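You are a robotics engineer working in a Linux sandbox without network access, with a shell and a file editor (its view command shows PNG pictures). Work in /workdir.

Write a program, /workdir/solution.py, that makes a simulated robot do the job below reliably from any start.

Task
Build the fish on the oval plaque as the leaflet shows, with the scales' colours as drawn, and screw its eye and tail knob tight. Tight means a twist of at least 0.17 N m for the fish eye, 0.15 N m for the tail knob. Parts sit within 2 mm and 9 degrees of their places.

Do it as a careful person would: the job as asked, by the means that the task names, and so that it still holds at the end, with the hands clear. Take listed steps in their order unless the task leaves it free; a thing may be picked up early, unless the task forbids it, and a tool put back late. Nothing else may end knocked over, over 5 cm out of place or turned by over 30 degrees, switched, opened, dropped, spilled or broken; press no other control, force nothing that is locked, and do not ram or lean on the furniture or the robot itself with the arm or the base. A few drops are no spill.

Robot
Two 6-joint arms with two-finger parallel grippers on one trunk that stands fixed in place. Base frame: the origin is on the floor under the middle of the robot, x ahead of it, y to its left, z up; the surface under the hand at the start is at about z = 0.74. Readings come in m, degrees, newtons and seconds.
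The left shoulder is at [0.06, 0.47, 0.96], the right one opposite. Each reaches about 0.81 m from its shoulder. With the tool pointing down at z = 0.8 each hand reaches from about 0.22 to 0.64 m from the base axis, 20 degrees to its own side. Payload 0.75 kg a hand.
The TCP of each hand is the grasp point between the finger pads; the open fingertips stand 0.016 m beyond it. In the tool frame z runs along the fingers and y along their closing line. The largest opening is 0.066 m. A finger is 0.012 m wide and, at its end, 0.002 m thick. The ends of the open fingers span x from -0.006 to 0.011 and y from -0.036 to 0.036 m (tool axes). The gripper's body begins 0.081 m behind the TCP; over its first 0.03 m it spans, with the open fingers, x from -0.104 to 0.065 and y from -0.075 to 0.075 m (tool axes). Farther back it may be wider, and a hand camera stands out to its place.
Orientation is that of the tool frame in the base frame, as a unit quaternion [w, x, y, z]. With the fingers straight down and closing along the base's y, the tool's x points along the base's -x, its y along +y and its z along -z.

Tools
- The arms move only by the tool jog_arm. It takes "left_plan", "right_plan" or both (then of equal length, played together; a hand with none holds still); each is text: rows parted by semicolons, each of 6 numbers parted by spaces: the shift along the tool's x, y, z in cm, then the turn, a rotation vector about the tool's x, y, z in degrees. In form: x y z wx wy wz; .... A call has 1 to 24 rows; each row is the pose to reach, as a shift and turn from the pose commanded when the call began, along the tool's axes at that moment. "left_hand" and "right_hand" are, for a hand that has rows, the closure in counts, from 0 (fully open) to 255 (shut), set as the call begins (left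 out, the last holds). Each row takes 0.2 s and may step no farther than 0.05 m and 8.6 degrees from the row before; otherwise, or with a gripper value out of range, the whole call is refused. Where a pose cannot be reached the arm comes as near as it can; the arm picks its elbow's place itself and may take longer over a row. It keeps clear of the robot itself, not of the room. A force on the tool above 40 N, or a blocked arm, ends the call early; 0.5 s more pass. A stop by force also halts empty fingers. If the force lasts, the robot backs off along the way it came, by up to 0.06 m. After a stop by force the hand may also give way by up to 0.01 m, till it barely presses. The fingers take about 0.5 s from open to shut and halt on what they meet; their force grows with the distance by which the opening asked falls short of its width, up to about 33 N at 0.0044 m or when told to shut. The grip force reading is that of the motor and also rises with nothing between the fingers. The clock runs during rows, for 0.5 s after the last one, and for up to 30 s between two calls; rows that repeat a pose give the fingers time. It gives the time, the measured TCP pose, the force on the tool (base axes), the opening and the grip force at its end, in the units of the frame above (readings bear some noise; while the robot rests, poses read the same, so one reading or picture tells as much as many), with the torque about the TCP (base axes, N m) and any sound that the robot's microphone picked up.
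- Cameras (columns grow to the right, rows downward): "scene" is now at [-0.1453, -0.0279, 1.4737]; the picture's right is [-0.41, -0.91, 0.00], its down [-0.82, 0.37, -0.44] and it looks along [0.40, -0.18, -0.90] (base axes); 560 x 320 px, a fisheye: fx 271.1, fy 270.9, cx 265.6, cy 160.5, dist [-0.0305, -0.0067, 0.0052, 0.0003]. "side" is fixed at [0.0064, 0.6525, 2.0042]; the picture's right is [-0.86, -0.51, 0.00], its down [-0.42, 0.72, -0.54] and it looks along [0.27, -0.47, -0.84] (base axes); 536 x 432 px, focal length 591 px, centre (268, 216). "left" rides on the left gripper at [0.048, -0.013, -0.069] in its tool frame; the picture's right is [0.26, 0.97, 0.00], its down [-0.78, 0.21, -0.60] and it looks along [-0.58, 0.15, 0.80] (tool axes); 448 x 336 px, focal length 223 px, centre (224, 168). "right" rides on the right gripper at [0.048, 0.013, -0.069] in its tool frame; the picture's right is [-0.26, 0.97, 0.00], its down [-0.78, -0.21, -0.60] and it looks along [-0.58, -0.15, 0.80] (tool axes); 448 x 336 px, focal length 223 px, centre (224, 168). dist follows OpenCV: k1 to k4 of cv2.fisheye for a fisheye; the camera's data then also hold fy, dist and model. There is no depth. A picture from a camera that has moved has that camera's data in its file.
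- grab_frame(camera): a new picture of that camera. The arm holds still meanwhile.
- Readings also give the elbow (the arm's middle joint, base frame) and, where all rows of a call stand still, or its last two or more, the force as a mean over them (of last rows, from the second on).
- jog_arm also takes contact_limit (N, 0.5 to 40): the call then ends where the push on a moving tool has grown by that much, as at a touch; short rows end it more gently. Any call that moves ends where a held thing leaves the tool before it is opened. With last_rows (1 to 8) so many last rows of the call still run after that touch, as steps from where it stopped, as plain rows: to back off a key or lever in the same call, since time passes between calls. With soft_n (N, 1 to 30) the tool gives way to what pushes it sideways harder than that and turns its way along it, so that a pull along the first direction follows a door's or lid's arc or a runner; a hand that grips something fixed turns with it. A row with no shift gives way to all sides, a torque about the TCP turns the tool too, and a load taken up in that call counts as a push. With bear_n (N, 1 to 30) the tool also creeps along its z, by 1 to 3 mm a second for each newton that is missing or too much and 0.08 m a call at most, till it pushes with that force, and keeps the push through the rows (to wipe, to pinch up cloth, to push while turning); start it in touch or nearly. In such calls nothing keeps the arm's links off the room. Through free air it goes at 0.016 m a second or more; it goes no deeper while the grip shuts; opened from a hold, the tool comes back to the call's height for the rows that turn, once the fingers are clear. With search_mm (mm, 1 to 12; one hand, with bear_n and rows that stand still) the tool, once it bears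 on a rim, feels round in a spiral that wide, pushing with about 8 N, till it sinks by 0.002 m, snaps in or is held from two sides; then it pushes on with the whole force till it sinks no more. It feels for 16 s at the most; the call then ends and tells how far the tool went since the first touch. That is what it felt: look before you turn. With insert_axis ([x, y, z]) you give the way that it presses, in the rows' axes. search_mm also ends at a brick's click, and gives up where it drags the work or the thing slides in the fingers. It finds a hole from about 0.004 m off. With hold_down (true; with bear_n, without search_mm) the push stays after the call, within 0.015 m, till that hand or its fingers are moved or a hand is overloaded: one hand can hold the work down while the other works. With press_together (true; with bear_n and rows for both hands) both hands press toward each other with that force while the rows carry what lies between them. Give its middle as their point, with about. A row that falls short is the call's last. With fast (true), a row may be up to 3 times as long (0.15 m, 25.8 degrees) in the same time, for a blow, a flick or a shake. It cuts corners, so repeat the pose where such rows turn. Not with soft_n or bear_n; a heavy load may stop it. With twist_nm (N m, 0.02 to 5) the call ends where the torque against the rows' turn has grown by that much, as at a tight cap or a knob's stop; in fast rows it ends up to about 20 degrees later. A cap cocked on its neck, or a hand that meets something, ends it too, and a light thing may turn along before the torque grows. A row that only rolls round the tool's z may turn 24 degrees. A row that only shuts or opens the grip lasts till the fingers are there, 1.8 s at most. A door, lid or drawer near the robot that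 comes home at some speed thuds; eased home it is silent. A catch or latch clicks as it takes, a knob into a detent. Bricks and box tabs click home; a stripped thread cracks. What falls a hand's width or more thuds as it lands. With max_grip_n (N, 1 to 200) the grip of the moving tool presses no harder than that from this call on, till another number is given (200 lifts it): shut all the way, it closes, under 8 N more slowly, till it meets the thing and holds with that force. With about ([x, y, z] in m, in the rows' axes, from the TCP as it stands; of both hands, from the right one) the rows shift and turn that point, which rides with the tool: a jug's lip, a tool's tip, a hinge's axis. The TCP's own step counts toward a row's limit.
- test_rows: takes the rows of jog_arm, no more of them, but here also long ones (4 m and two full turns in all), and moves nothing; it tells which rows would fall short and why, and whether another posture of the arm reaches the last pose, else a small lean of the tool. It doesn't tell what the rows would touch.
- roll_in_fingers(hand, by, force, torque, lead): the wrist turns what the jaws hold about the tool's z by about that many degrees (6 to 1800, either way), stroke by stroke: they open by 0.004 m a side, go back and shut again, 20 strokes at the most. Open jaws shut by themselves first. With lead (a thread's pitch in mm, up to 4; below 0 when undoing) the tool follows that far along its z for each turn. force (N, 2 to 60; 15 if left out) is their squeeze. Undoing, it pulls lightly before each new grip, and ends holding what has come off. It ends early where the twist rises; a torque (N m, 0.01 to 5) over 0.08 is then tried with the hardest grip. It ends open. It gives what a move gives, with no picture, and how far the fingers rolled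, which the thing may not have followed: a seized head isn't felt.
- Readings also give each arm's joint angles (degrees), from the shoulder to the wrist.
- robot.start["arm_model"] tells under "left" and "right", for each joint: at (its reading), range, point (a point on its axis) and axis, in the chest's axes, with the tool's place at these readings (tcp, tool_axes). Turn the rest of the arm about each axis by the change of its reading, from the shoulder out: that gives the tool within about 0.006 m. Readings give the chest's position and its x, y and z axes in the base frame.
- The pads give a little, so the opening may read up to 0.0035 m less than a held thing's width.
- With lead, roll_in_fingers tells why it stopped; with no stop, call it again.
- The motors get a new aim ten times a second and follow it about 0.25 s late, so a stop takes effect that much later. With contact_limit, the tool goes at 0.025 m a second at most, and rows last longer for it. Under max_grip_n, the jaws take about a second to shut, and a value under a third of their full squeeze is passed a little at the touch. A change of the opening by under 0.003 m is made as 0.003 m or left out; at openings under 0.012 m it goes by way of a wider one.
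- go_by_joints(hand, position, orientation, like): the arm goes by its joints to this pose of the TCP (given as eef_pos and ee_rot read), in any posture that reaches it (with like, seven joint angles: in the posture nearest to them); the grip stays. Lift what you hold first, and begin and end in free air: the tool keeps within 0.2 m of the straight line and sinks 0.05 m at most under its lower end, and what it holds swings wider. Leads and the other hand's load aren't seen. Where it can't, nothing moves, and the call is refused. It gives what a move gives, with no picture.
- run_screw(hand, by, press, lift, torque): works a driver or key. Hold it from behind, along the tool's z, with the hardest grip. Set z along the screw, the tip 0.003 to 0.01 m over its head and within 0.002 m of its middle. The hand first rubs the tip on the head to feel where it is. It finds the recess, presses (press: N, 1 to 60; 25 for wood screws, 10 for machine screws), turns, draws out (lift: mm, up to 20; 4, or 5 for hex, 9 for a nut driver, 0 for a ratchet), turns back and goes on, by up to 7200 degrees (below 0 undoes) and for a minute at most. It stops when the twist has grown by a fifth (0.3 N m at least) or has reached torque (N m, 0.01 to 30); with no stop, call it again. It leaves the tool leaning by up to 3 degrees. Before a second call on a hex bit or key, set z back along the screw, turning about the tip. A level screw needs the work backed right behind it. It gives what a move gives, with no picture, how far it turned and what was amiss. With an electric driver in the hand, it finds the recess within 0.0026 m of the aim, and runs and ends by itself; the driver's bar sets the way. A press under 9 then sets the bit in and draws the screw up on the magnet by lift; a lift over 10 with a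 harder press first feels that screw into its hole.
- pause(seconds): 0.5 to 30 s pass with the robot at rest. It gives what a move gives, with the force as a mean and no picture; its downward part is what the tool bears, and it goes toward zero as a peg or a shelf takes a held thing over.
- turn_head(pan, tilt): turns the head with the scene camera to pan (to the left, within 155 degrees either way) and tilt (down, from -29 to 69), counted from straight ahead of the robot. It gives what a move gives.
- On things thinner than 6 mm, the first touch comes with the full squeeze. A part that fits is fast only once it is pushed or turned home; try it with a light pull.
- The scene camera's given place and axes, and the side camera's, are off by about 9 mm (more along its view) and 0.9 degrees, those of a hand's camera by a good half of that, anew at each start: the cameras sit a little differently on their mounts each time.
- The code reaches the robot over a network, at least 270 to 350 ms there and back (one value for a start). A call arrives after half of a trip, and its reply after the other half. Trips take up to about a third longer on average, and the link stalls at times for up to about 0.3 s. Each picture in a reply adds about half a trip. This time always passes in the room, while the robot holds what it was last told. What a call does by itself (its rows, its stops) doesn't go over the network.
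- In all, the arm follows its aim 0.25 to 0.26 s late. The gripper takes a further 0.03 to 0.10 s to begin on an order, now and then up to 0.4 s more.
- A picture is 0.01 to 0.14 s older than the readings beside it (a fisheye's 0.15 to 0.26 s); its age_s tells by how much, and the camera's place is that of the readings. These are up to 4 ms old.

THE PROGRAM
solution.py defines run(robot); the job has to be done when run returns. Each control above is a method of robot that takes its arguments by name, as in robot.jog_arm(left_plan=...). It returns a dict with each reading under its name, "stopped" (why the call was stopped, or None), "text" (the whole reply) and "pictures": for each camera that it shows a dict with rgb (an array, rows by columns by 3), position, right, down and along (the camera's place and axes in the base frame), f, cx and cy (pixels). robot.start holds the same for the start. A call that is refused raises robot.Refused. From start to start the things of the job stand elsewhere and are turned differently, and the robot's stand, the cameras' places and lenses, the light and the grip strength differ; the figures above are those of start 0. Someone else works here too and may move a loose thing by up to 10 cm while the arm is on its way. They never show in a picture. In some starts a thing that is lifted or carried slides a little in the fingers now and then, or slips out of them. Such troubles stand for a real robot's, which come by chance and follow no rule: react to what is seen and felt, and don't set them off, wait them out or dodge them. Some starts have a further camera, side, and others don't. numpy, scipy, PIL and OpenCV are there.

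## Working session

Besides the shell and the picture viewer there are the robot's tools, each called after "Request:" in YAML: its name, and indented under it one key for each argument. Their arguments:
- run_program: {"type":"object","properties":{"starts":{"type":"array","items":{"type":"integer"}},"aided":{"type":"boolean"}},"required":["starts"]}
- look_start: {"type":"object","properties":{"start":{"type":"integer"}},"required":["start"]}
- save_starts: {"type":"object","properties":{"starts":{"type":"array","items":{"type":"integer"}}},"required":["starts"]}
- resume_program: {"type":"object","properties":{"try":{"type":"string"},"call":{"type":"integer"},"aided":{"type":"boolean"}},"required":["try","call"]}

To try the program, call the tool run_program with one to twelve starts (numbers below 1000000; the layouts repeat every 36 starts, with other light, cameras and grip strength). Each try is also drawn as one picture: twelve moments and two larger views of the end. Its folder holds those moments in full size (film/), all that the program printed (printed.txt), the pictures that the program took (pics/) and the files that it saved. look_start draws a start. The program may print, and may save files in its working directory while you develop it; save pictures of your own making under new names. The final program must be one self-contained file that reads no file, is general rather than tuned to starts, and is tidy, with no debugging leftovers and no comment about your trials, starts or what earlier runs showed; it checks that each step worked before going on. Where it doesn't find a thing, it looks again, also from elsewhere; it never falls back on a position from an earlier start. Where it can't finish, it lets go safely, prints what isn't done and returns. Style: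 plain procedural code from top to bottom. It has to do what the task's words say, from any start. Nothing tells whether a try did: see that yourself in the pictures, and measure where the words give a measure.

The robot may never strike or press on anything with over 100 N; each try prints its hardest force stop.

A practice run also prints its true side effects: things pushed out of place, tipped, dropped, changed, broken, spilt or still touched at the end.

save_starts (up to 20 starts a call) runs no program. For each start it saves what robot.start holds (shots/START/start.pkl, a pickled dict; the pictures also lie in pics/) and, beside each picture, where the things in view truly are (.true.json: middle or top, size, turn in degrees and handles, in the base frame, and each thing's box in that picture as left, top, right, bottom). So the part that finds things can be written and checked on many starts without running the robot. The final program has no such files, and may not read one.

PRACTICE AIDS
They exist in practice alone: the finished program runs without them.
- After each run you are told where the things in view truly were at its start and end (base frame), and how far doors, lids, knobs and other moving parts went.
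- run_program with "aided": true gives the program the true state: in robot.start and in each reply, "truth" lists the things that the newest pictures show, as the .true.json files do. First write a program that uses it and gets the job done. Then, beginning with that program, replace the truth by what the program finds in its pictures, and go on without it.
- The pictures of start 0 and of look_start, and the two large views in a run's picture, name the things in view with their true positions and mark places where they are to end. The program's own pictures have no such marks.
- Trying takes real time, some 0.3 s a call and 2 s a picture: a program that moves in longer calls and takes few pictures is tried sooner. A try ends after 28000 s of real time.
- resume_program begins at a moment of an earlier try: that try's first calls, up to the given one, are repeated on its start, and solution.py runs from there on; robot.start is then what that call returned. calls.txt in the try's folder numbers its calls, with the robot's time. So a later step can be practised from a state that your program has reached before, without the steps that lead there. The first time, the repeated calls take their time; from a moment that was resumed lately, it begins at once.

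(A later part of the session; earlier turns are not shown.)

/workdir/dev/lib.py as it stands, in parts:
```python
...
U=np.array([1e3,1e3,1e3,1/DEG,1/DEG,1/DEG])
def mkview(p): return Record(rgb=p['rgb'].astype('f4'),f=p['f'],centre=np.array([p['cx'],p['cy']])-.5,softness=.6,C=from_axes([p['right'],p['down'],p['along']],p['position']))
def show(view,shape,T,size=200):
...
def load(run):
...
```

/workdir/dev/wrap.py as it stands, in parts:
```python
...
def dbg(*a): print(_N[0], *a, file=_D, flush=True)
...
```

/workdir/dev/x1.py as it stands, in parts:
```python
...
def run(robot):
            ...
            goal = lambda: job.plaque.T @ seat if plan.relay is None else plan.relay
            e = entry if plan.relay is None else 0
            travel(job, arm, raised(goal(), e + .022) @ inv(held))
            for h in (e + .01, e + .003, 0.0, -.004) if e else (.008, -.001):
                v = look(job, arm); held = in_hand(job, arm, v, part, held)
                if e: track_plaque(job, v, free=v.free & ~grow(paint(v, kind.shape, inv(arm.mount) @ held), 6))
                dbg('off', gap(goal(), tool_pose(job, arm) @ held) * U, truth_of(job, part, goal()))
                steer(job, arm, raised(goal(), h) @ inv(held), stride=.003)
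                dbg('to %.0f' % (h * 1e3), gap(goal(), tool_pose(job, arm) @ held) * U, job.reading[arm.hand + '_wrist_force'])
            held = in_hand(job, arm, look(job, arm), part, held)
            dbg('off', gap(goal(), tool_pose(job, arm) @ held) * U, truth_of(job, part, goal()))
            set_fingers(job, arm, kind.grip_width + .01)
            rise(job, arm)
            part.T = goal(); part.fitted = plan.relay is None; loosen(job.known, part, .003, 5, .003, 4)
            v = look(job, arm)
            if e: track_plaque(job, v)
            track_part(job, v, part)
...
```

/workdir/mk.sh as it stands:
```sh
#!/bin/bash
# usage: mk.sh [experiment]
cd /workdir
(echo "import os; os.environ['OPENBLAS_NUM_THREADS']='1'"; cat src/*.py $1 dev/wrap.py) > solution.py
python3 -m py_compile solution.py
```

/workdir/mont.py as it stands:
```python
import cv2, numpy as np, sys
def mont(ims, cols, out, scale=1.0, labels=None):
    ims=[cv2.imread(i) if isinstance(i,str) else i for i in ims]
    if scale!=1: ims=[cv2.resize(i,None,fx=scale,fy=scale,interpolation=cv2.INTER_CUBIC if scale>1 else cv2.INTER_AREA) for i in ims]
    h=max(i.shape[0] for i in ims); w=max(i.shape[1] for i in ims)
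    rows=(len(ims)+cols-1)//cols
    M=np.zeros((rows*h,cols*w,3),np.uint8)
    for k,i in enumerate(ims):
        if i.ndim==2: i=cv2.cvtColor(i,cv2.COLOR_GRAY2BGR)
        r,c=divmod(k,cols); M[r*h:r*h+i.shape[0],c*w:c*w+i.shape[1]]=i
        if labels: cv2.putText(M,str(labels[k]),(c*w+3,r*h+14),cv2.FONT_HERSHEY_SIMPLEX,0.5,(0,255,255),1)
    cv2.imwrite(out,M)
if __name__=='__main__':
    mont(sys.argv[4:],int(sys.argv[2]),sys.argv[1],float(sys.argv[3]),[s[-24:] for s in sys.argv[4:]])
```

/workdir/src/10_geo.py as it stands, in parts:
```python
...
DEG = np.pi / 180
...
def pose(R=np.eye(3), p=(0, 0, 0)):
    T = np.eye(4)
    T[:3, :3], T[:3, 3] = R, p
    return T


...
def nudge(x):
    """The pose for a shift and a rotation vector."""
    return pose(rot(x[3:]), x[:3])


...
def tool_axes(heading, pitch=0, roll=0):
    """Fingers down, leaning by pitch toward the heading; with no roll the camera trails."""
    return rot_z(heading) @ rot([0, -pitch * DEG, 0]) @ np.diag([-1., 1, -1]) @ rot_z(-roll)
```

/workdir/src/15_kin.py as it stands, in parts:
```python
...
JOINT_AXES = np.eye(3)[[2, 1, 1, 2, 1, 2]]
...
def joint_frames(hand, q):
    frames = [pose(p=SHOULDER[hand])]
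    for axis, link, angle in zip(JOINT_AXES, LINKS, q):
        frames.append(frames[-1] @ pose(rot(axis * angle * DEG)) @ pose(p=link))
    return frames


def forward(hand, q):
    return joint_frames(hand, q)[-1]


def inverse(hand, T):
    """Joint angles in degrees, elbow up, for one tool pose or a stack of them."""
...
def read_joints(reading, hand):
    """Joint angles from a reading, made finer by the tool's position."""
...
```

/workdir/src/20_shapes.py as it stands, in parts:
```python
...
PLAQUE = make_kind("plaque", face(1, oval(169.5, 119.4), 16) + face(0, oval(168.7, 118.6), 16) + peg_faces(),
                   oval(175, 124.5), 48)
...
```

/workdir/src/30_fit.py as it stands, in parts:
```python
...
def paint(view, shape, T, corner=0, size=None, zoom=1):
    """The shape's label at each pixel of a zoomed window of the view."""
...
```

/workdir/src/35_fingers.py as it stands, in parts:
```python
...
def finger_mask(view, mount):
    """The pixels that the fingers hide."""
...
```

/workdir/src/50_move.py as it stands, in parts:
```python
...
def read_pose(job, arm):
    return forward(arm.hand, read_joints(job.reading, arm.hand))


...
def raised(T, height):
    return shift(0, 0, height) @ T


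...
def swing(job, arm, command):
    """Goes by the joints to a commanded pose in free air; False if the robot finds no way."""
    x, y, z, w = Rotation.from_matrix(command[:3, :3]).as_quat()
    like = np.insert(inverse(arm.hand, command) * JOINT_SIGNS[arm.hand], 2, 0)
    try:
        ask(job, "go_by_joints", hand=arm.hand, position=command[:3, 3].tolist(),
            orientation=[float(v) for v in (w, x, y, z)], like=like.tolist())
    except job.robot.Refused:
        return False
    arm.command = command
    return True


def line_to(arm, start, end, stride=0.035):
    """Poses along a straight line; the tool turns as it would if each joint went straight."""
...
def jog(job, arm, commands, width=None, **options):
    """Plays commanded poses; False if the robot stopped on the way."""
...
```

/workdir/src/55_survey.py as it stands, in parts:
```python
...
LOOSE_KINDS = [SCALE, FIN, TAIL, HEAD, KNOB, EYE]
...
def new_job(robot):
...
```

```bash
cd /workdir && cat >> dev/lib.py <<'EOF'
KINDS={k.name:k for k in LOOSE_KINDS+[PLAQUE]}
def stream(run):
    f=open(glob.glob('/workdir/runs/'+run+'/log.bin')[0],'rb'); L=[]
    while 1:
        try: L.append(pickle.load(f))
        except (EOFError,pickle.UnpicklingError): break
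    V={}
    for e in L:
        if e['what']=='view':
            v=Record(**e['view']); v.rgb=v.rgb.astype('f4'); v.C=e['C']; v.free=~finger_mask(v,v.mount); V[v.n]=v
    return L,V
def bgr(v): return v.rgb.clip(0,255).astype('u1')[...,::-1].copy()
def overlay(v,shape,T,im=None,col=(255,0,255)):
    im=bgr(v) if im is None else im; l=paint(v,shape,T); e=(l!=np.roll(l,1,0))|(l!=np.roll(l,1,1)); im[e]=im[e]*.4+np.array(col)*.6; return im
EOF
cat > dev/v2.py <<'EOF'
# usage: v2.py out cols run:n,n,n ...   full views with fits overlaid (o suffix)
exec(open('/workdir/dev/lib.py').read())
ims=[];lab=[]
for a in sys.argv[3:]:
    run,ns=a.split(':'); L,V=stream(run)
    for n in ns.split(','):
        k=int(n.rstrip('o')); v=V[k]; im=bgr(v)
        if n[-1]=='o':
            for e in L:
                if e['what']=='fit' and e['view']==k and e['fit'] and e['kind']: overlay(v,KINDS[e['kind']].shape,e['fit']['T'],im)
        ims.append(im); lab.append(run+' '+n)
mont(ims,int(sys.argv[2]),'/workdir/v/'+sys.argv[1]+'.png',1,lab)
EOF
python3 dev/v2.py a 3 010_start1:47o,99o,130o 010_start13:46o,75o,101o
```

```text
(no output)
```

View /workdir/v/a.png

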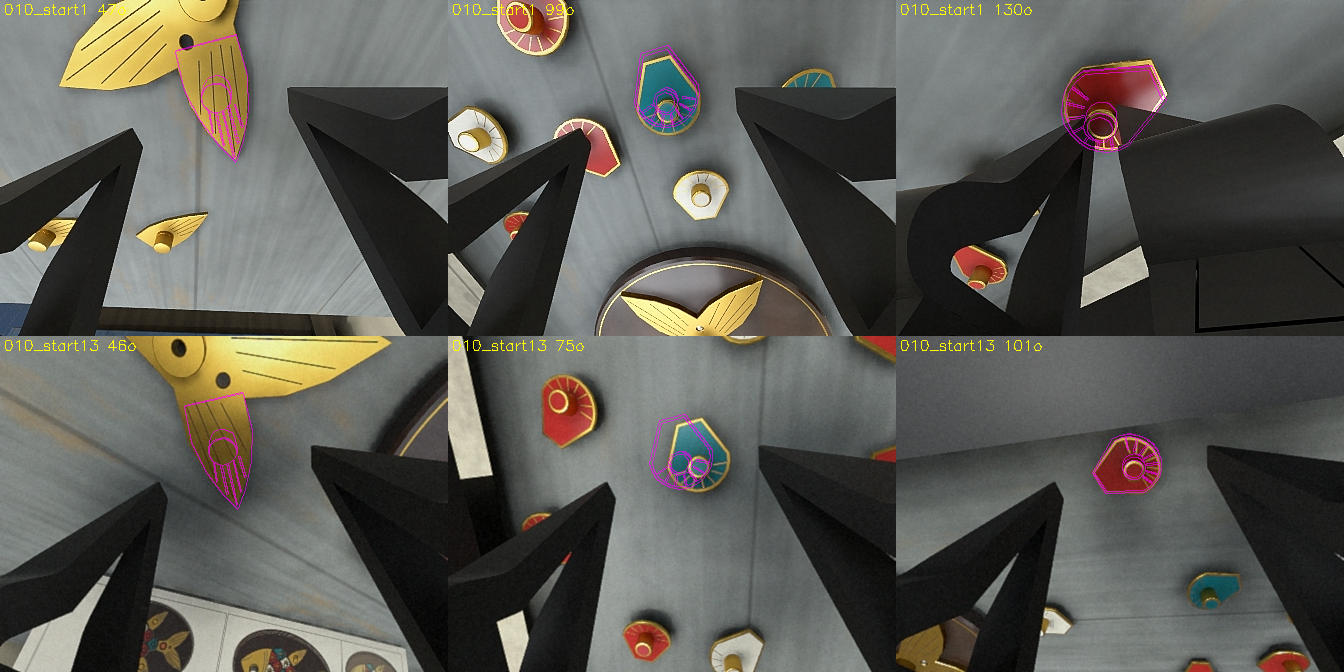

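```bash
cd /workdir && cat > dev/j1.py <<'EOF'
exec(open('/workdir/dev/lib.py').read())
L,V=stream(sys.argv[1]); a,b=int(sys.argv[2]),int(sys.argv[3]); last=None
for e in L:
    if e['what']!='call' or 'time' not in e['r']: continue
    r=e['r']
    if e['name']=='jog_arm' and a<=e['n']<=b:
        h='left' if 'left_plan' in e['k'] else 'right'
        rows=np.array([[float(x) for x in s.split()] for s in e['k'][h+'_plan'].split(';')])/np.repeat([100,1/DEG],3)
        c0=e['before'][h]; c1=c0@nudge(rows[-1]); q0=read_joints(last,h); q1=read_joints(r,h)
        print(e['n'],h[0],len(rows),'%.1fs'%(r['time']-last['time']),'dcmd',inverse(h,c1)-inverse(h,c0),'dq',q1-q0,'trail',inverse(h,c1)-q1,'F',r[h+'_wrist_force'])
    last=r
EOF
python3 dev/j1.py 010_start1 51 145
```

```text
51 r 3 2.0s dcmd [ 0.   -4.27 -2.34 -0.18  6.6   0.41] dq [-0.02 -2.58 -1.28 -0.01  6.11  0.1 ] trail [-0.11 -2.07 -0.95  0.01  0.3   0.09] F [0.7, 0.2, -5.6]
52 r 11 3.1s dcmd [ 4.88  0.45  9.6   0.02 -9.89 46.21] dq [ 4.81 -1.4   8.75  0.11 -9.44 46.  ] trail [-0.04 -0.22 -0.1  -0.07 -0.16  0.3 ] F [2.5, -0.3, 2.7]
54 r 5 2.6s dcmd [-0.48  3.06 -0.07  0.19 -3.49 -0.44] dq [-0.27  3.23  0.03 -0.02 -3.15  0.1 ] trail [-0.25 -0.39 -0.2   0.14 -0.49 -0.24] F [-2.5, 2.0, 3.9]
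55 r 3 1.4s dcmd [-0.21  1.57 -0.    0.21 -2.17 -0.54] dq [-0.34  1.43  0.02  0.42 -2.2  -0.8 ] trail [-0.12 -0.26 -0.22 -0.07 -0.47  0.02] F [-0.6, -0.4, 3.4]
57 r 2 2.0s dcmd [0. 0. 0. 0. 0. 0.] dq [-0.03  0.1  -0.   -0.01 -0.1   0.  ] trail [-0.09 -0.35 -0.22 -0.06 -0.36  0.02] F [1.5, -0.5, 6.3]
59 r 5 2.5s dcmd [-0.   -8.76 -2.91 -0.44 11.65  0.8 ] dq [ 0.02 -6.69 -2.19 -0.49 11.11  0.6 ] trail [-0.11 -2.42 -0.94 -0.    0.18  0.22] F [0.8, -0.5, -7.9]
61 r 24 6.4s dcmd [  44.82  -12.07   19.84    0.48   -5.49 -123.05] dq [  44.69  -13.78   20.07    0.39   -5.63 -122.5 ] trail [ 0.02 -0.7  -1.17  0.08  0.31 -0.33] F [-6.2, -4.8, -4.6]
62 r 8 2.4s dcmd [  9.7    6.19  -4.24   0.12  -1.49 -25.31] dq [  9.86   5.55  -4.91   0.02  -1.18 -25.3 ] trail [-0.14 -0.06 -0.5   0.18  0.01 -0.34] F [0.8, 1.1, 0.9]
64 r 4 2.5s dcmd [-0.43  1.93 -1.06  1.07 -0.67 -0.84] dq [-0.25  2.13 -0.32  0.68 -0.72 -0.8 ] trail [-0.32 -0.27 -1.25  0.57  0.06 -0.37] F [-7.0, -6.2, 0.5]
66 r 2 2.3s dcmd [-0.28  0.37 -0.2   0.65 -1.33 -0.42] dq [-0.46  0.58 -0.61  0.82 -0.8  -0.6 ] trail [-0.13 -0.47 -0.84  0.4  -0.47 -0.2 ] F [-6.7, -5.2, 0.4]
68 r 11 4.3s dcmd [ 0.13  3.41  1.06  0.06 -4.81 -0.05] dq [ 0.2   1.25  0.01  0.46 -2.21  0.  ] trail [-0.21  1.7   0.22  0.   -3.07 -0.25] F [-1.9, -1.0, 3.4]
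70 r 10 3.5s dcmd [-2.23  1.72  4.03  6.24 -7.84 -7.46] dq [-1.42 -1.26  2.43  4.03 -3.26 -4.4 ] trail [-0.81  2.98  1.61  2.21 -4.58 -3.06] F [-3.7, -2.4, -0.3]
72 r 2 2.2s dcmd [0. 0. 0. 0. 0. 0.] dq [ 0.03  0.01 -0.02 -0.09 -0.02  0.  ] trail [-0.03 -0.01  0.02  0.09  0.02  0.  ] F [-2.4, -2.5, 0.8]
73 r 3 1.4s dcmd [ 0.   -5.61 -2.17 -0.93  7.69  1.53] dq [-0.04 -4.3  -1.83 -0.81  7.28  1.3 ] trail [ 0.01 -1.32 -0.33 -0.03  0.43  0.23] F [0.6, 0.1, -5.5]
75 r 13 4.6s dcmd [-40.61 -25.99  27.05  -8.58   0.56  51.67] dq [-40.12 -26.66  26.82  -7.61   0.1   51.6 ] trail [-0.48 -0.65 -0.09 -0.99  0.89  0.3 ] F [8.7, 0.9, -2.1]
77 l 15 3.9s dcmd [-40.12  49.73 -61.27  -1.6   11.81  34.45] dq [-39.97  49.7  -61.56  -1.63  11.82  34.7 ] trail [-0.07 -0.61  0.12 -0.09 -0.32 -0.05] F [1.0, -0.9, 2.5]
79 l 4 2.1s dcmd [ 0.    1.9   0.45 -0.   -2.78  0.22] dq [-0.    2.05  0.2  -0.2  -2.52  0.2 ] trail [-0.07 -0.76  0.36  0.11 -0.58 -0.03] F [0.5, 0.1, 3.0]
80 l 3 1.5s dcmd [ 0.01  1.34  0.44  0.2  -1.95  0.03] dq [ 0.03  1.26  0.49  0.11 -1.89  0.  ] trail [-0.09 -0.68  0.31  0.2  -0.64 -0.  ] F [-0.7, 0.0, 3.0]
82 l 2 1.9s dcmd [0. 0. 0. 0. 0. 0.] dq [-0.03  0.18  0.02  0.09  0.02  0.  ] trail [-0.06 -0.86  0.3   0.11 -0.66 -0.  ] F [-7.7, 6.4, 3.8]
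84 l 4 2.2s dcmd [-0.   -6.56 -3.49  0.09 10.05 -0.25] dq [-0.02 -5.14 -2.12  0.03  9.06 -0.2 ] trail [-0.04 -2.29 -1.08  0.17  0.33 -0.06] F [2.1, -2.0, -6.5]
86 l 24 6.2s dcmd [  -9.99   -3.81    7.29   -3.85   -6.9  -172.3 ] dq [  -9.71   -3.64    6.18   -3.8    -6.3  -172.  ] trail [-0.32 -2.46  0.02  0.13 -0.27 -0.36] F [9.1, -10.5, -3.8]
87 l 6 2.1s dcmd [ 0.    5.7   2.94 -0.41 -8.6   0.9 ] dq [-0.03  3.71  3.08 -0.31 -8.64  0.7 ] trail [-0.29 -0.47 -0.11  0.03 -0.23 -0.16] F [-0.1, -0.4, 2.3]
89 l 4 2.3s dcmd [ 0.15  3.45 -4.95 -1.09  4.3  -0.75] dq [-0.01  3.35 -4.05 -1.21  3.68 -0.6 ] trail [-0.14 -0.37 -1.01  0.14  0.38 -0.31] F [-7.0, 8.4, 1.8]
91 l 2 2.0s dcmd [-0.73  1.96 -3.22  2.71  2.36 -1.88] dq [-0.69  2.28 -4.21  2.51  3.26 -2.  ] trail [-0.18 -0.7  -0.02  0.35 -0.51 -0.19] F [-3.1, 4.4, 4.6]
93 l 2 2.3s dcmd [0. 0. 0. 0. 0. 0.] dq [-0.02  0.03 -0.08  0.19  0.15 -0.2 ] trail [-0.16 -0.72  0.06  0.16 -0.66  0.01] F [-2.3, 1.9, 1.0]
94 l 4 1.6s dcmd [-0.   -6.47 -3.54  0.24  9.99 -0.71] dq [-0.03 -4.48 -3.5   0.12  9.49 -0.7 ] trail [-0.13 -2.71  0.03  0.27 -0.17  0.  ] F [1.6, -1.6, -4.7]
96 l 13 4.1s dcmd [ 50.68 -47.24  65.35   3.72 -18.27 140.3 ] dq [ 50.34 -48.37  65.37   3.78 -18.64 139.8 ] trail [ 0.21 -1.58  0.01  0.21  0.2   0.5 ] F [6.7, -0.2, -2.8]
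98 r 19 4.7s dcmd [ 53.49  55.97 -72.43  11.38   5.29 139.69] dq [ 53.43  55.8  -72.89  11.31   5.67 139.4 ] trail [-0.13 -0.32  0.11  0.27 -0.4   0.09] F [2.2, 2.2, 3.3]
100 r 3 2.1s dcmd [-0.   -2.86 -2.74 -0.5   5.5   1.19] dq [-0.04 -1.27 -1.01 -0.21  4.58  1.1 ] trail [-0.1  -1.92 -1.62 -0.01  0.52  0.18] F [0.2, 0.8, -5.9]
101 r 24 5.7s dcmd [   6.09    0.67   -2.48   -6.08   10.06 -156.58] dq [   5.9    -0.13   -3.63   -6.1    10.54 -155.9 ] trail [ 0.09 -1.12 -0.47  0.01  0.05 -0.51] F [-0.2, -1.4, -0.4]
102 r 10 2.9s dcmd [  1.65   2.99   2.44  -1.45  -3.37 -39.36] dq [  1.59   2.11   2.21  -1.3   -3.04 -40.  ] trail [ 0.16 -0.23 -0.24 -0.14 -0.28  0.13] F [1.3, 1.7, 2.8]
104 r 4 2.1s dcmd [-0.07  0.97  2.18 -0.19 -3.93 -0.18] dq [-0.01  1.14  2.   -0.2  -3.92  0.  ] trail [ 0.09 -0.41 -0.06 -0.12 -0.3  -0.04] F [1.1, 2.6, 2.8]
105 r 3 1.5s dcmd [-0.07  1.23  0.41  0.02 -1.65 -0.18] dq [ 0.01  1.28  0.1   0.   -1.39 -0.1 ] trail [ 0.01 -0.46  0.25 -0.11 -0.55 -0.12] F [1.9, 3.4, 3.9]
107 r 2 1.9s dcmd [0. 0. 0. 0. 0. 0.] dq [ 0.   -0.14  0.62  0.   -0.57  0.  ] trail [ 0.01 -0.33 -0.37 -0.11  0.01 -0.12] F [5.3, 9.5, 8.5]
109 r 4 2.2s dcmd [-0.   -5.63 -4.3  -0.15  9.91  0.56] dq [-0.01 -3.83 -3.37 -0.27  9.69  0.4 ] trail [ 0.02 -2.13 -1.3   0.    0.23  0.04] F [0.2, 0.5, -6.1]
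111 r 12 3.8s dcmd [-26.11 -26.63  58.55  -1.51 -31.62   2.79] dq [-26.15 -28.42  56.71  -1.52 -30.57   3.  ] trail [ 0.06 -0.33  0.54  0.01 -0.82 -0.17] F [1.3, 0.5, 2.9]
113 r 4 2.4s dcmd [-0.03  2.64 -1.78  0.76  1.35 -0.62] dq [-0.01  2.49 -0.31  0.69  0.2  -1.  ] trail [ 0.05 -0.18 -0.93  0.07  0.34  0.21] F [-6.4, -4.4, 0.6]
115 r 2 2.0s dcmd [ 0.46  0.16  0.29 -1.17 -2.28  2.23] dq [ 0.34  0.4  -0.16 -1.02 -1.47  2.2 ] trail [ 0.17 -0.43 -0.48 -0.08 -0.47  0.23] F [-4.2, -2.2, 1.5]
117 r 3 2.2s dcmd [ 0.05  0.8   0.78 -0.05 -2.38 -0.2 ] dq [ 0.25  0.62  0.51 -0.08 -2.4   0.1 ] trail [-0.04 -0.25 -0.21 -0.05 -0.45 -0.07] F [-0.7, -1.2, 3.2]
119 r 3 2.2s dcmd [-0.43  0.85  0.08  0.64 -0.15 -1.  ] dq [-0.13  0.02  0.04  0.29 -0.15 -0.4 ] trail [-0.33  0.58 -0.17  0.3  -0.46 -0.66] F [-1.5, -0.5, 17.1]
121 r 2 2.1s dcmd [0. 0. 0. 0. 0. 0.] dq [ 0.02  0.3   0.04  0.01 -0.28 -0.1 ] trail [-0.35  0.28 -0.21  0.29 -0.18 -0.56] F [-4.1, -1.8, 9.3]
122 r 4 1.6s dcmd [-0.   -8.62 -2.66 -0.26 11.28  0.4 ] dq [-0.26 -6.45 -2.26 -0.08 10.94  0.1 ] trail [-0.09 -1.9  -0.61  0.11  0.15 -0.26] F [0.0, 0.6, -5.5]
124 r 14 4.5s dcmd [ 30.41  16.93 -20.07   1.95   3.34 -34.12] dq [ 30.39  15.55 -21.11   1.89   3.98 -34.2 ] trail [-0.07 -0.52  0.43  0.16 -0.48 -0.18] F [0.5, 2.2, 3.0]
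126 r 4 2.2s dcmd [-0.3   1.58  1.73 -0.04 -3.53 -0.44] dq [-0.28  1.39  2.1   0.11 -3.89 -0.6 ] trail [-0.09 -0.33  0.05  0.02 -0.11 -0.02] F [0.1, 1.7, 2.4]
127 r 3 1.5s dcmd [-0.02  1.88 -0.21 -0.14 -1.49  0.17] dq [ 0.01  1.82  0.17  0.   -1.49 -0.1 ] trail [-0.11 -0.26 -0.32 -0.13 -0.11  0.25] F [-2.0, -4.3, 2.9]
129 r 2 2.0s dcmd [0. 0. 0. 0. 0. 0.] dq [-0.    0.07 -0.05 -0.    0.11  0.2 ] trail [-0.11 -0.33 -0.28 -0.12 -0.22  0.05] F [-3.9, -6.9, 3.1]
131 r 4 2.1s dcmd [-0.   -7.87 -2.87 -0.34 10.73  0.66] dq [-0.05 -6.3  -1.94 -0.21  9.97  0.4 ] trail [-0.06 -1.9  -1.21 -0.25  0.54  0.31] F [-0.8, 0.8, -5.9]
133 r 11 3.6s dcmd [-28.67 -13.33  32.29   3.08 -16.86 -46.57] dq [-28.8  -15.18  31.13   2.7  -16.19 -46.1 ] trail [ 0.06 -0.06 -0.05  0.13 -0.14 -0.17] F [1.6, 1.1, 3.2]
135 r 5 2.7s dcmd [-0.55  0.32  3.07  2.68 -6.6  -1.72] dq [-0.49  0.44  3.09  2.7  -6.59 -2.  ] trail [ 0.   -0.18 -0.07  0.11 -0.15  0.12] F [1.1, 2.0, 2.9]
137 r 4 2.4s dcmd [ 2.11  1.27  0.11 -5.29 -1.55  6.46] dq [ 1.9   1.27  0.13 -5.   -1.47  6.3 ] trail [ 0.22 -0.18 -0.09 -0.18 -0.23  0.27] F [-0.3, -1.6, 1.4]
139 r 3 2.1s dcmd [-0.58  1.51 -0.42  1.86 -0.52 -2.57] dq [-0.32  0.45 -0.06  0.79 -0.25 -1.3 ] trail [-0.04  0.88 -0.45  0.88 -0.5  -1.  ] F [-7.4, -6.7, 19.3]
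141 r 4 2.3s dcmd [-0.1   1.22  0.67  0.8  -2.61 -0.38] dq [ 0.    1.02 -0.11  1.2  -2.01 -1.1 ] trail [-0.14  1.09  0.32  0.48 -1.11 -0.28] F [-7.0, -5.8, 24.1]
143 r 2 2.0s dcmd [0. 0. 0. 0. 0. 0.] dq [-0.22  0.17  0.02  0.79 -0.48 -0.9 ] trail [ 0.08  0.91  0.31 -0.31 -0.62  0.62] F [-3.9, -2.2, 23.8]
144 r 4 1.7s dcmd [  0.   -10.68  -2.8   -1.35  13.42   1.83] dq [-0.08 -8.18 -1.58 -1.2  12.31  1.7 ] trail [ 0.16 -1.59 -0.91 -0.47  0.49  0.74] F [0.1, -1.1, -6.3]
```

```bash
cd /workdir && cat > dev/j2.py <<'EOF'
exec(open('/workdir/dev/lib.py').read())
def jac(h,q):
    fr=joint_frames(h,q); tcp=fr[-1][:3,3]
    return np.array([np.r_[np.cross(F[:3,:3]@a,tcp-F[:3,3]),F[:3,:3]@a] for F,a in zip(fr,JOINT_AXES)]).T
L,V=stream(sys.argv[1]); a,b=int(sys.argv[2]),int(sys.argv[3]); last=None
for e in L:
    if e['what']!='call' or 'time' not in e['r']: continue
    r=e['r']
    if a<=e['n']<=b and e['name'] in('jog_arm','go_by_joints'):
        if e['name']=='jog_arm':
            h='left' if 'left_plan' in e['k'] else 'right'
            rows=np.array([[float(x) for x in s.split()] for s in e['k'][h+'_plan'].split(';')])/np.repeat([100,1/DEG],3)
            c0=e['before'][h]; c1=c0@nudge(rows[-1])
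        else:
            h=e['k']['hand']; w,x,y,z=e['k']['orientation']; c1=pose(Rotation.from_quat([x,y,z,w]).as_matrix(),e['k']['position'])
        q1=read_joints(r,h); tau=jac(h,q1).T@np.r_[r[h+'_wrist_force'],r[h+'_ft_torque']]
        if h=='right': print(e['n'],e['name'][0],'trail',inverse(h,c1)-q1,'tau',-tau,'dp',(forward(h,q1)[:3,3]-c1[:3,3])*1e3)
    last=r
EOF
python3 dev/j2.py 010_start1 1 140; grep -n "" runs/010_start1/calls.txt | sed -n '112,118p' | cut -c1-400; python3 - <<'EOF'
exec(open('/workdir/dev/lib.py').read())
L,V=stream('010_start1')
for e in L:
    if e['what']=='call' and e['n'] in (113,): print(e['r']['text'])
EOF
```

```text
2 g trail [-0.17 -1.13  0.04  0.02 -0.17 -0.1 ] tau [-0.22  0.27  2.8  -0.05  1.42 -0.01] dp [ 0.3  0.8 -5.7]
16 g trail [-0.03 -0.06 -1.25  0.22  0.65  0.4 ] tau [-0.42 -0.79 -3.09  0.44 -1.84 -0.01] dp [-1.1 -1.8 -6.6]
18 g trail [ 0.05 -0.37 -0.92 -0.37 -0.31 -0.22] tau [-0.23 -0.97 -3.05 -0.02 -2.35  0.01] dp [-3.2 -2.  -7.4]
20 g trail [ 0.1  -0.24 -1.16 -0.59 -0.24 -0.19] tau [-0.04 -0.9  -3.22 -0.27 -2.71 -0.01] dp [-3.8 -2.1 -9. ]
22 g trail [ 0.   -1.58  0.14  0.09 -0.39 -0.29] tau [-0.14  0.13  3.07  0.03  1.94 -0.01] dp [  0.8  -0.2 -10.5]
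24 g trail [ 0.21 -1.59  0.19  0.04  0.28  0.04] tau [-0.17 -0.36  2.46 -0.07  2.09 -0.01] dp [ 3.5 -0.9 -8.5]
26 g trail [ 0.17 -1.28  0.19  0.24  0.43  0.03] tau [ 0.15 -0.02  2.62  0.16  1.79  0.02] dp [ 3.7 -1.  -5.6]
28 g trail [ 0.   -0.21 -0.9  -0.32 -0.11  0.1 ] tau [ 0.57 -0.24 -2.48 -0.1  -1.69  0.  ] dp [-2.3  3.2 -5.1]
30 g trail [ 0.02 -0.06 -1.28  0.34  0.02 -0.06] tau [-0.49 -0.9  -2.93 -0.23 -1.86  0.02] dp [-4.7  1.8 -6.6]
32 g trail [ 0.09 -0.4  -0.7   0.16 -0.62  0.11] tau [ 0.01 -0.68 -2.8   0.23 -2.01  0.01] dp [-4.3  1.5 -7.5]
34 g trail [ 0.12 -1.37  0.17 -0.14 -0.23  0.1 ] tau [ 0.22 -0.2   2.36 -0.01  1.41 -0.04] dp [-1.2 -0.2 -6.4]
35 g trail [ 0.21 -0.1  -0.95  0.02  0.3   0.71] tau [ 0.31 -0.65 -2.93  0.21 -1.37  0.02] dp [-3.02 -3.96 -5.01]
37 g trail [-0.2  -0.2  -0.91  0.41  0.38 -0.47] tau [-0.43 -0.8  -3.17  0.03 -1.57  0.02] dp [-3.18 -2.18 -5.58]
39 g trail [-0.09 -1.42 -0.1  -0.02 -0.02 -0.18] tau [ 0.07 -0.26  2.9  -0.01  1.85  0.03] dp [-2.31 -0.62 -9.79]
41 g trail [ 0.17 -0.3  -0.84 -0.19  0.22  0.46] tau [ 0.39 -0.63 -2.75 -0.09 -1.38 -0.04] dp [-2.85 -3.21 -5.68]
43 g trail [-0.04 -1.53  0.14  0.01 -0.42  0.06] tau [ 0.15 -0.16  2.91  0.06  1.78  0.02] dp [-2.7  -1.41 -9.14]
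45 j trail [-0.11 -0.02 -1.34  0.01  0.39  0.09] tau [-0.17 -0.64 -3.35 -0.05 -2.16  0.  ] dp [-5.57  2.53 -6.7 ]
46 j trail [-0.13 -0.15 -0.12  0.19 -0.16 -0.32] tau [ 0.2   1.76  1.45  0.03  0.26 -0.01] dp [-1.48  1.03 -1.92]
48 j trail [-0.11 -1.94 -1.08  0.01  0.34  0.09] tau [ 0.3  -2.68 -1.59  0.1   0.07  0.01] dp [ -8.17   3.33 -22.2 ]
49 j trail [-0.13 -0.39  0.11  0.19 -0.19 -0.22] tau [-0.09  1.6   0.82  0.   -0.19  0.01] dp [-0.87  0.83 -2.93]
51 j trail [-0.11 -2.07 -0.95  0.01  0.3   0.09] tau [-0.16 -2.46 -1.04 -0.13  0.4  -0.01] dp [ -7.87   3.23 -22.7 ]
52 j trail [-0.04 -0.22 -0.1  -0.07 -0.16  0.3 ] tau [-0.13  1.41  1.31  0.01  0.22  0.05] dp [-1.59  0.88 -2.28]
54 j trail [-0.25 -0.39 -0.2   0.14 -0.49 -0.24] tau [-0.7   1.08 -0.4  -0.26 -0.86 -0.04] dp [-3.84  2.6  -4.19]
55 j trail [-0.12 -0.26 -0.22 -0.07 -0.47  0.02] tau [ 0.2   1.29  0.37  0.12 -0.35  0.04] dp [-3.63  2.08 -3.17]
57 j trail [-0.09 -0.35 -0.22 -0.06 -0.36  0.02] tau [ 0.14  2.86  1.62 -0.12 -0.17 -0.07] dp [-3.63  1.78 -3.97]
59 j trail [-0.11 -2.42 -0.94 -0.    0.18  0.22] tau [ 0.2  -3.45 -1.52 -0.03  0.44 -0.03] dp [ -9.43   2.98 -24.9 ]
61 j trail [ 0.02 -0.7  -1.17  0.08  0.31 -0.33] tau [ 0.27 -2.55 -3.81  0.17 -1.34 -0.06] dp [ -6.25  -4.5  -10.08]
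62 j trail [-0.14 -0.06 -0.5   0.18  0.01 -0.34] tau [-0.11  0.43  0.58 -0.01  0.13  0.  ] dp [-2.88 -1.91 -2.62]
64 j trail [-0.32 -0.27 -1.25  0.57  0.06 -0.37] tau [-0.23 -1.44 -3.73  0.14 -2.17  0.05] dp [-7.04 -5.35 -7.26]
66 j trail [-0.13 -0.47 -0.84  0.4  -0.47 -0.2 ] tau [-0.39 -1.33 -3.38  0.05 -1.95 -0.01] dp [-6.26 -5.63 -7.14]
68 j trail [-0.21  1.7   0.22  0.   -3.07 -0.25] tau [-0.26  1.35  0.19 -0.07 -0.24  0.01] dp [-4.78 -1.31 13.92]
70 j trail [-0.81  2.98  1.61  2.21 -4.58 -3.06] tau [-0.35 -0.45 -1.41 -0.03 -0.52  0.02] dp [ 0.67  4.   28.08]
72 j trail [-0.03 -0.01  0.02  0.09  0.02  0.  ] tau [ 0.08 -0.17 -1.13  0.04 -0.66 -0.02] dp [0.1 0.1 0. ]
73 j trail [ 0.01 -1.32 -0.33 -0.03  0.43  0.23] tau [ 0.2  -2.12 -0.99  0.11  0.32 -0.02] dp [ -2.3  -2.1 -11.5]
75 j trail [-0.48 -0.65 -0.09 -0.99  0.89  0.3 ] tau [-0.21  0.15  2.89 -0.19  1.97 -0.01] dp [ 1.8  5.4 -3.8]
76 g trail [-0.15 -0.62 -0.11 -0.07  0.36  0.  ] tau [ 0.1  -0.1   1.23 -0.02  1.03 -0.04] dp [-0.1  1.  -3.7]
98 j trail [-0.13 -0.32  0.11  0.27 -0.4   0.09] tau [ 0.38  2.26  1.73  0.01  0.54 -0.01] dp [-1.61 -1.05 -3.19]
100 j trail [-0.1  -1.92 -1.62 -0.01  0.52  0.18] tau [-0.11 -3.16 -1.43  0.06  0.24 -0.01] dp [ -6.41  -7.15 -29.  ]
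101 j trail [ 0.09 -1.12 -0.47  0.01  0.05 -0.51] tau [ 0.33 -0.41 -0.47  0.02 -0.28 -0.04] dp [ -1.2   -3.95 -13.7 ]
102 j trail [ 0.16 -0.23 -0.24 -0.14 -0.28  0.13] tau [ 0.23  1.69  1.17 -0.01  0.2  -0.04] dp [-0.35 -2.91 -3.53]
104 j trail [ 0.09 -0.41 -0.06 -0.12 -0.3  -0.04] tau [-0.19  1.83  1.37 -0.06  0.31  0.04] dp [-0.8  -2.47 -4.39]
105 j trail [ 0.01 -0.46  0.25 -0.11 -0.55 -0.12] tau [ 0.04  2.72  2.05 -0.01  0.56 -0.  ] dp [-1.27 -1.74 -3.4 ]
107 j trail [ 0.01 -0.33 -0.37 -0.11  0.01 -0.12] tau [ 0.13  6.53  5.35 -0.01  1.85 -0.01] dp [-1.67 -2.44 -5.1 ]
109 j trail [ 0.02 -2.13 -1.3   0.    0.23  0.04] tau [-0.02 -3.14 -1.38  0.01  0.37  0.  ] dp [ -4.37  -8.34 -27.8 ]
111 j trail [ 0.06 -0.33  0.54  0.01 -0.82 -0.17] tau [ 0.2   1.16  0.97 -0.    0.05 -0.06] dp [ 0.26 -0.34 -0.28]
113 j trail [ 0.05 -0.18 -0.93  0.07  0.34  0.21] tau [-0.13 -0.79 -2.76  0.11 -1.31  0.07] dp [-4.49 -3.85 -4.85]
115 j trail [ 0.17 -0.43 -0.48 -0.08 -0.47  0.23] tau [-0.24 -0.46 -1.86 -0.15 -1.23 -0.03] dp [-4.52 -4.44 -4.94]
117 j trail [-0.04 -0.25 -0.21 -0.05 -0.45 -0.07] tau [ 0.24  0.77 -0.15  0.09 -0.57 -0.01] dp [-3.36 -1.9  -2.64]
119 j trail [-0.33  0.58 -0.17  0.3  -0.46 -0.66] tau [-0.25  6.27  2.58 -0.02 -0.77  0.04] dp [-1.86  0.74  3.47]
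121 j trail [-0.35  0.28 -0.21  0.29 -0.18 -0.56] tau [-0.4   2.97  0.12 -0.13 -0.94  0.01] dp [-2.16  0.74  1.17]
122 j trail [-0.09 -1.9  -0.61  0.11  0.15 -0.26] tau [-0.13 -1.97 -0.96 -0.15  0.31 -0.06] dp [ -6.06  -3.86 -16.2 ]
124 j trail [-0.07 -0.52  0.43  0.16 -0.48 -0.18] tau [-0.19  1.58  1.33 -0.1   0.21 -0.02] dp [-0.31 -0.36 -2.55]
126 j trail [-0.09 -0.33  0.05  0.02 -0.11 -0.02] tau [-0.32  1.19  0.93 -0.09  0.07  0.02] dp [-1.06 -0.67 -2.58]
127 j trail [-0.11 -0.26 -0.32 -0.13 -0.11  0.25] tau [-0.01  0.7  -0.89 -0.05 -0.76 -0.03] dp [-2.63 -2.5  -3.62]
129 j trail [-0.11 -0.33 -0.28 -0.12 -0.22  0.05] tau [-0.4   0.26 -1.97 -0.07 -1.34  0.02] dp [-2.73 -2.8  -4.02]
131 j trail [-0.06 -1.9  -1.21 -0.25  0.54  0.31] tau [-0.45 -2.53 -1.15 -0.24  0.36 -0.05] dp [ -4.93  -7.6  -21.7 ]
133 j trail [ 0.06 -0.06 -0.05  0.13 -0.14 -0.17] tau [0.   1.27 1.28 0.01 0.18 0.04] dp [-0.42 -1.15 -0.57]
135 j trail [ 0.   -0.18 -0.07  0.11 -0.15  0.12] tau [-0.33  1.14  1.22 -0.19  0.15 -0.02] dp [-1.12 -1.05 -1.42]
137 j trail [ 0.22 -0.18 -0.09 -0.18 -0.23  0.27] tau [ 0.45  0.44 -0.1   0.06 -0.1  -0.06] dp [-0.92 -1.92 -1.46]
139 j trail [-0.04  0.88 -0.45  0.88 -0.5  -1.  ] tau [ 0.13  5.3  -0.46  0.23 -1.99  0.07] dp [-1.13 -2.81  3.94]
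112:112 181.3 s grab_frame
113:113 183.4 s jog_arm
114:114 183.8 s grab_frame
115:115 185.4 s jog_arm
116:116 185.8 s grab_frame
117:117 187.6 s jog_arm
118:118 187.9 s grab_frame
time: 183.4
left_eef_pos: [0.3572, 0.4695, 0.8943]
left_ee_rot: [-0.012, -0.002, 1.0, -0.001]
left_wrist_force: [0.5, -0.2, -1.5]
left_ft_torque: [-0.04, -0.03, 0.04]
left_width: 0.0225
left_gripper_force: 0.1
left_joint angles: [0.0, -1.2, 0.0, 125.1, 0.1, 57.6, 0.3]
left_elbow: [0.113, 0.47, 1.2609]
right_eef_pos: [0.3884, -0.2338, 0.7949]
right_ee_rot: [-0.011, -0.683, 0.73, 0.016]
right_wrist_force: [-6.4, -4.4, 0.6]
right_ft_torque: [0.09, -0.24, 0.06]
right_width: 0.0112
right_gripper_force: 33.0
right_joint angles: [34.9, 27.3, 0.0, 105.8, 2.2, 48.5, -52.9]
right_elbow: [0.216, -0.361, 1.1989]
right joints allow a turn about the tool's z of: [220.0, -120.0]
chest position: [-0.0, -0.0002, 0.96]
chest axes: [[1.0, 0.0, 0.0], [0.0, 1.0, 0.0], [0.0, 0.0, 1.0]]
head pan, tilt: [-23.3, 50.6]
stops so far: 2, the hardest at 49 N
```

```bash
cd /workdir && cat > dev/x2.py <<'EOF'
def run(robot):
    job = new_job(robot); arm = job.arms['right']; h='right'
    T = pose(tool_axes(90), [.39, -.24, .86])
    swing(job, arm, raised(T, .04)); jog(job, arm, line_to(arm, arm.command, T, .01))
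    def step(dq, n=2, hold=0):
        q0 = read_joints(job.reading, h); c0 = inverse(h, arm.command); p0 = read_pose(job, arm); C0 = arm.command; t=job.reading['time']
        jog(job, arm, [forward(h, c0 + np.array(dq) * min(1, (i + 1) / n)) for i in range(n + hold)])
        q1 = read_joints(job.reading, h)
        dbg(n, hold, np.array(dq), 'dq', q1 - q0, 'trail', inverse(h, arm.command) - q1, 'miss', ((read_pose(job, arm) - p0) - (arm.command - C0))[:3, 3] * 1e3, '%.1f' % (job.reading['time']-t))
    for i in range(2): step(np.zeros(6))
    for j in range(5):
        d = np.eye(6)[j] * [.1, .25, .25, .2, .2][j]
        for s in [1] * 6 + [-1] * 10 + [1] * 4: step(d * s)
    for n, hold in ((1, 0), (2, 0), (5, 0), (2, 3)):
        for s in [1] * 6 + [-1] * 6: step(np.array([.3, .6, .6, .5, -1, .5]) * s, n, hold)
EOF
./mk.sh dev/x2.py; python3 - <<'EOF'
exec(open('/workdir/dev/lib.py').read())
ks={}
for r in ('010_start1','010_start13'):
  L,V=stream(r)
  for e in L:
    if e['what']=='call':
        for k,v in e['r'].items(): ks.setdefault(k,(e['n'],v))
for k,v in ks.items():
    if k not in('text','truth'): print(k,v)
EOF
```

```text
stopped (1, None)
time (1, 1.7)
left_eef_pos (1, [0.3598, 0.4693, 0.9934])
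left_ee_rot (1, [-0.012, -0.001, 1.0, -0.002])
left_wrist_force (1, [7.8, 0.1, 0.3])
left_ft_torque (1, [-0.1, 0.11, 0.03])
left_width (1, 0.0659)
left_gripper_force (1, 0.1)
left_joint angles (1, [0.0, -8.7, 0.0, 112.6, 0.2, 77.5, -0.1])
left_elbow (1, [0.074, 0.47, 1.266])
right_eef_pos (1, [0.3254, -0.1352, 1.0062])
right_ee_rot (1, [-0.005, -0.003, 1.0, -0.006])
right_wrist_force (1, [0.4, 0.5, 0.5])
right_ft_torque (1, [0.11, 0.01, 0.03])
right_width (1, 0.0659)
right_gripper_force (1, 0.0)
right_joint angles (1, [51.6, 14.3, 0.0, 81.4, 0.1, 85.2, 51.3])
right_elbow (1, [0.142, -0.3671, 1.2362])
chest position (1, [-0.0, -0.0002, 0.96])
chest axes (1, [[1.0, 0.0001, 0.0], [-0.0001, 1.0, 0.0], [0.0, 0.0, 1.0]])
head pan, tilt (1, [-23.3, 50.6])
taken (4, '')
right joints allow a turn about the tool's z of (45, [120.0, -230.0])
left_mean force (57, [0.53, 0.06, -0.34])
right_mean force (57, [0.14, 0.23, 4.58])
stops so far (68, '1, the hardest at 45 N')
stopped in row 11 (right hand) (68, 'the force on the tool passed its limit at 45 N (the readings are from after the stop); the commanded pose is now the measured one')
stopped in row 9 (right hand) (70, 'the force on the tool passed its limit at 49 N (the readings are from after the stop); the commanded pose is now the measured one')
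left joints allow a turn about the tool's z of (77, [140.0, -210.0])
```

Request:
run_program:
  starts: [1]
  aided: true

```text
start 1: the program ran to its end; ended at 203 s after 152 calls; force stops 0; side effects: none; picture: runs/011_start1/film.png
truly, at the start (base frame, m): oval plaque middle [0.375, -0.248, 0.764], turned -90.0 degrees; fish tail middle [0.531, -0.577, 0.748], turned 68.0 degrees; fish fin middle [0.519, -0.732, 0.749], turned 41.0 degrees; fish fin middle [0.409, -0.743, 0.749], turned 25.0 degrees; teal fish scale middle [0.492, 0.259, 0.75], turned 64.0 degrees; red fish scale middle [0.415, 0.272, 0.75], turned 160.0 degrees; red fish scale middle [0.334, 0.104, 0.75], turned 89.0 degrees; white fish scale middle [0.4, -0.024, 0.751], turned -92.0 degrees; teal fish scale middle [0.469, 0.023, 0.751], turned -41.0 degrees; white fish scale middle [0.265, 0.05, 0.75], turned 168.0 degrees; teal fish scale middle [0.471, 0.114, 0.75], turned -74.0 degrees; red fish scale middle [0.334, 0.226, 0.75], turned -138.0 degrees; red fish scale middle [0.242, 0.123, 0.75], turned -18.0 degrees; teal fish scale middle [0.55, 0.086, 0.75], turned 81.0 degrees; red fish scale middle [0.334, 0.026, 0.751], turned -63.0 degrees; white fish scale middle [0.398, 0.137, 0.75], turned -110.0 degrees
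truly, at the end (base frame, m): oval plaque middle [0.375, -0.248, 0.764], turned -90.0 degrees; fish tail middle [0.531, -0.577, 0.748], turned 68.0 degrees; fish fin middle [0.519, -0.732, 0.749], turned 41.0 degrees; fish fin middle [0.409, -0.743, 0.749], turned 25.0 degrees; teal fish scale middle [0.492, 0.259, 0.75], turned 64.0 degrees; red fish scale middle [0.415, 0.272, 0.75], turned 160.0 degrees; red fish scale middle [0.334, 0.104, 0.75], turned 89.0 degrees; white fish scale middle [0.4, -0.024, 0.751], turned -92.0 degrees; teal fish scale middle [0.469, 0.023, 0.751], turned -41.0 degrees; white fish scale middle [0.265, 0.05, 0.75], turned 168.0 degrees; teal fish scale middle [0.471, 0.114, 0.75], turned -74.0 degrees; red fish scale middle [0.334, 0.226, 0.75], turned -138.0 degrees; red fish scale middle [0.242, 0.123, 0.75], turned -18.0 degrees; teal fish scale middle [0.55, 0.086, 0.75], turned 81.0 degrees; red fish scale middle [0.334, 0.026, 0.751], turned -63.0 degrees; white fish scale middle [0.398, 0.137, 0.75], turned -110.0 degrees
real 180 s, cpu 1 s
```

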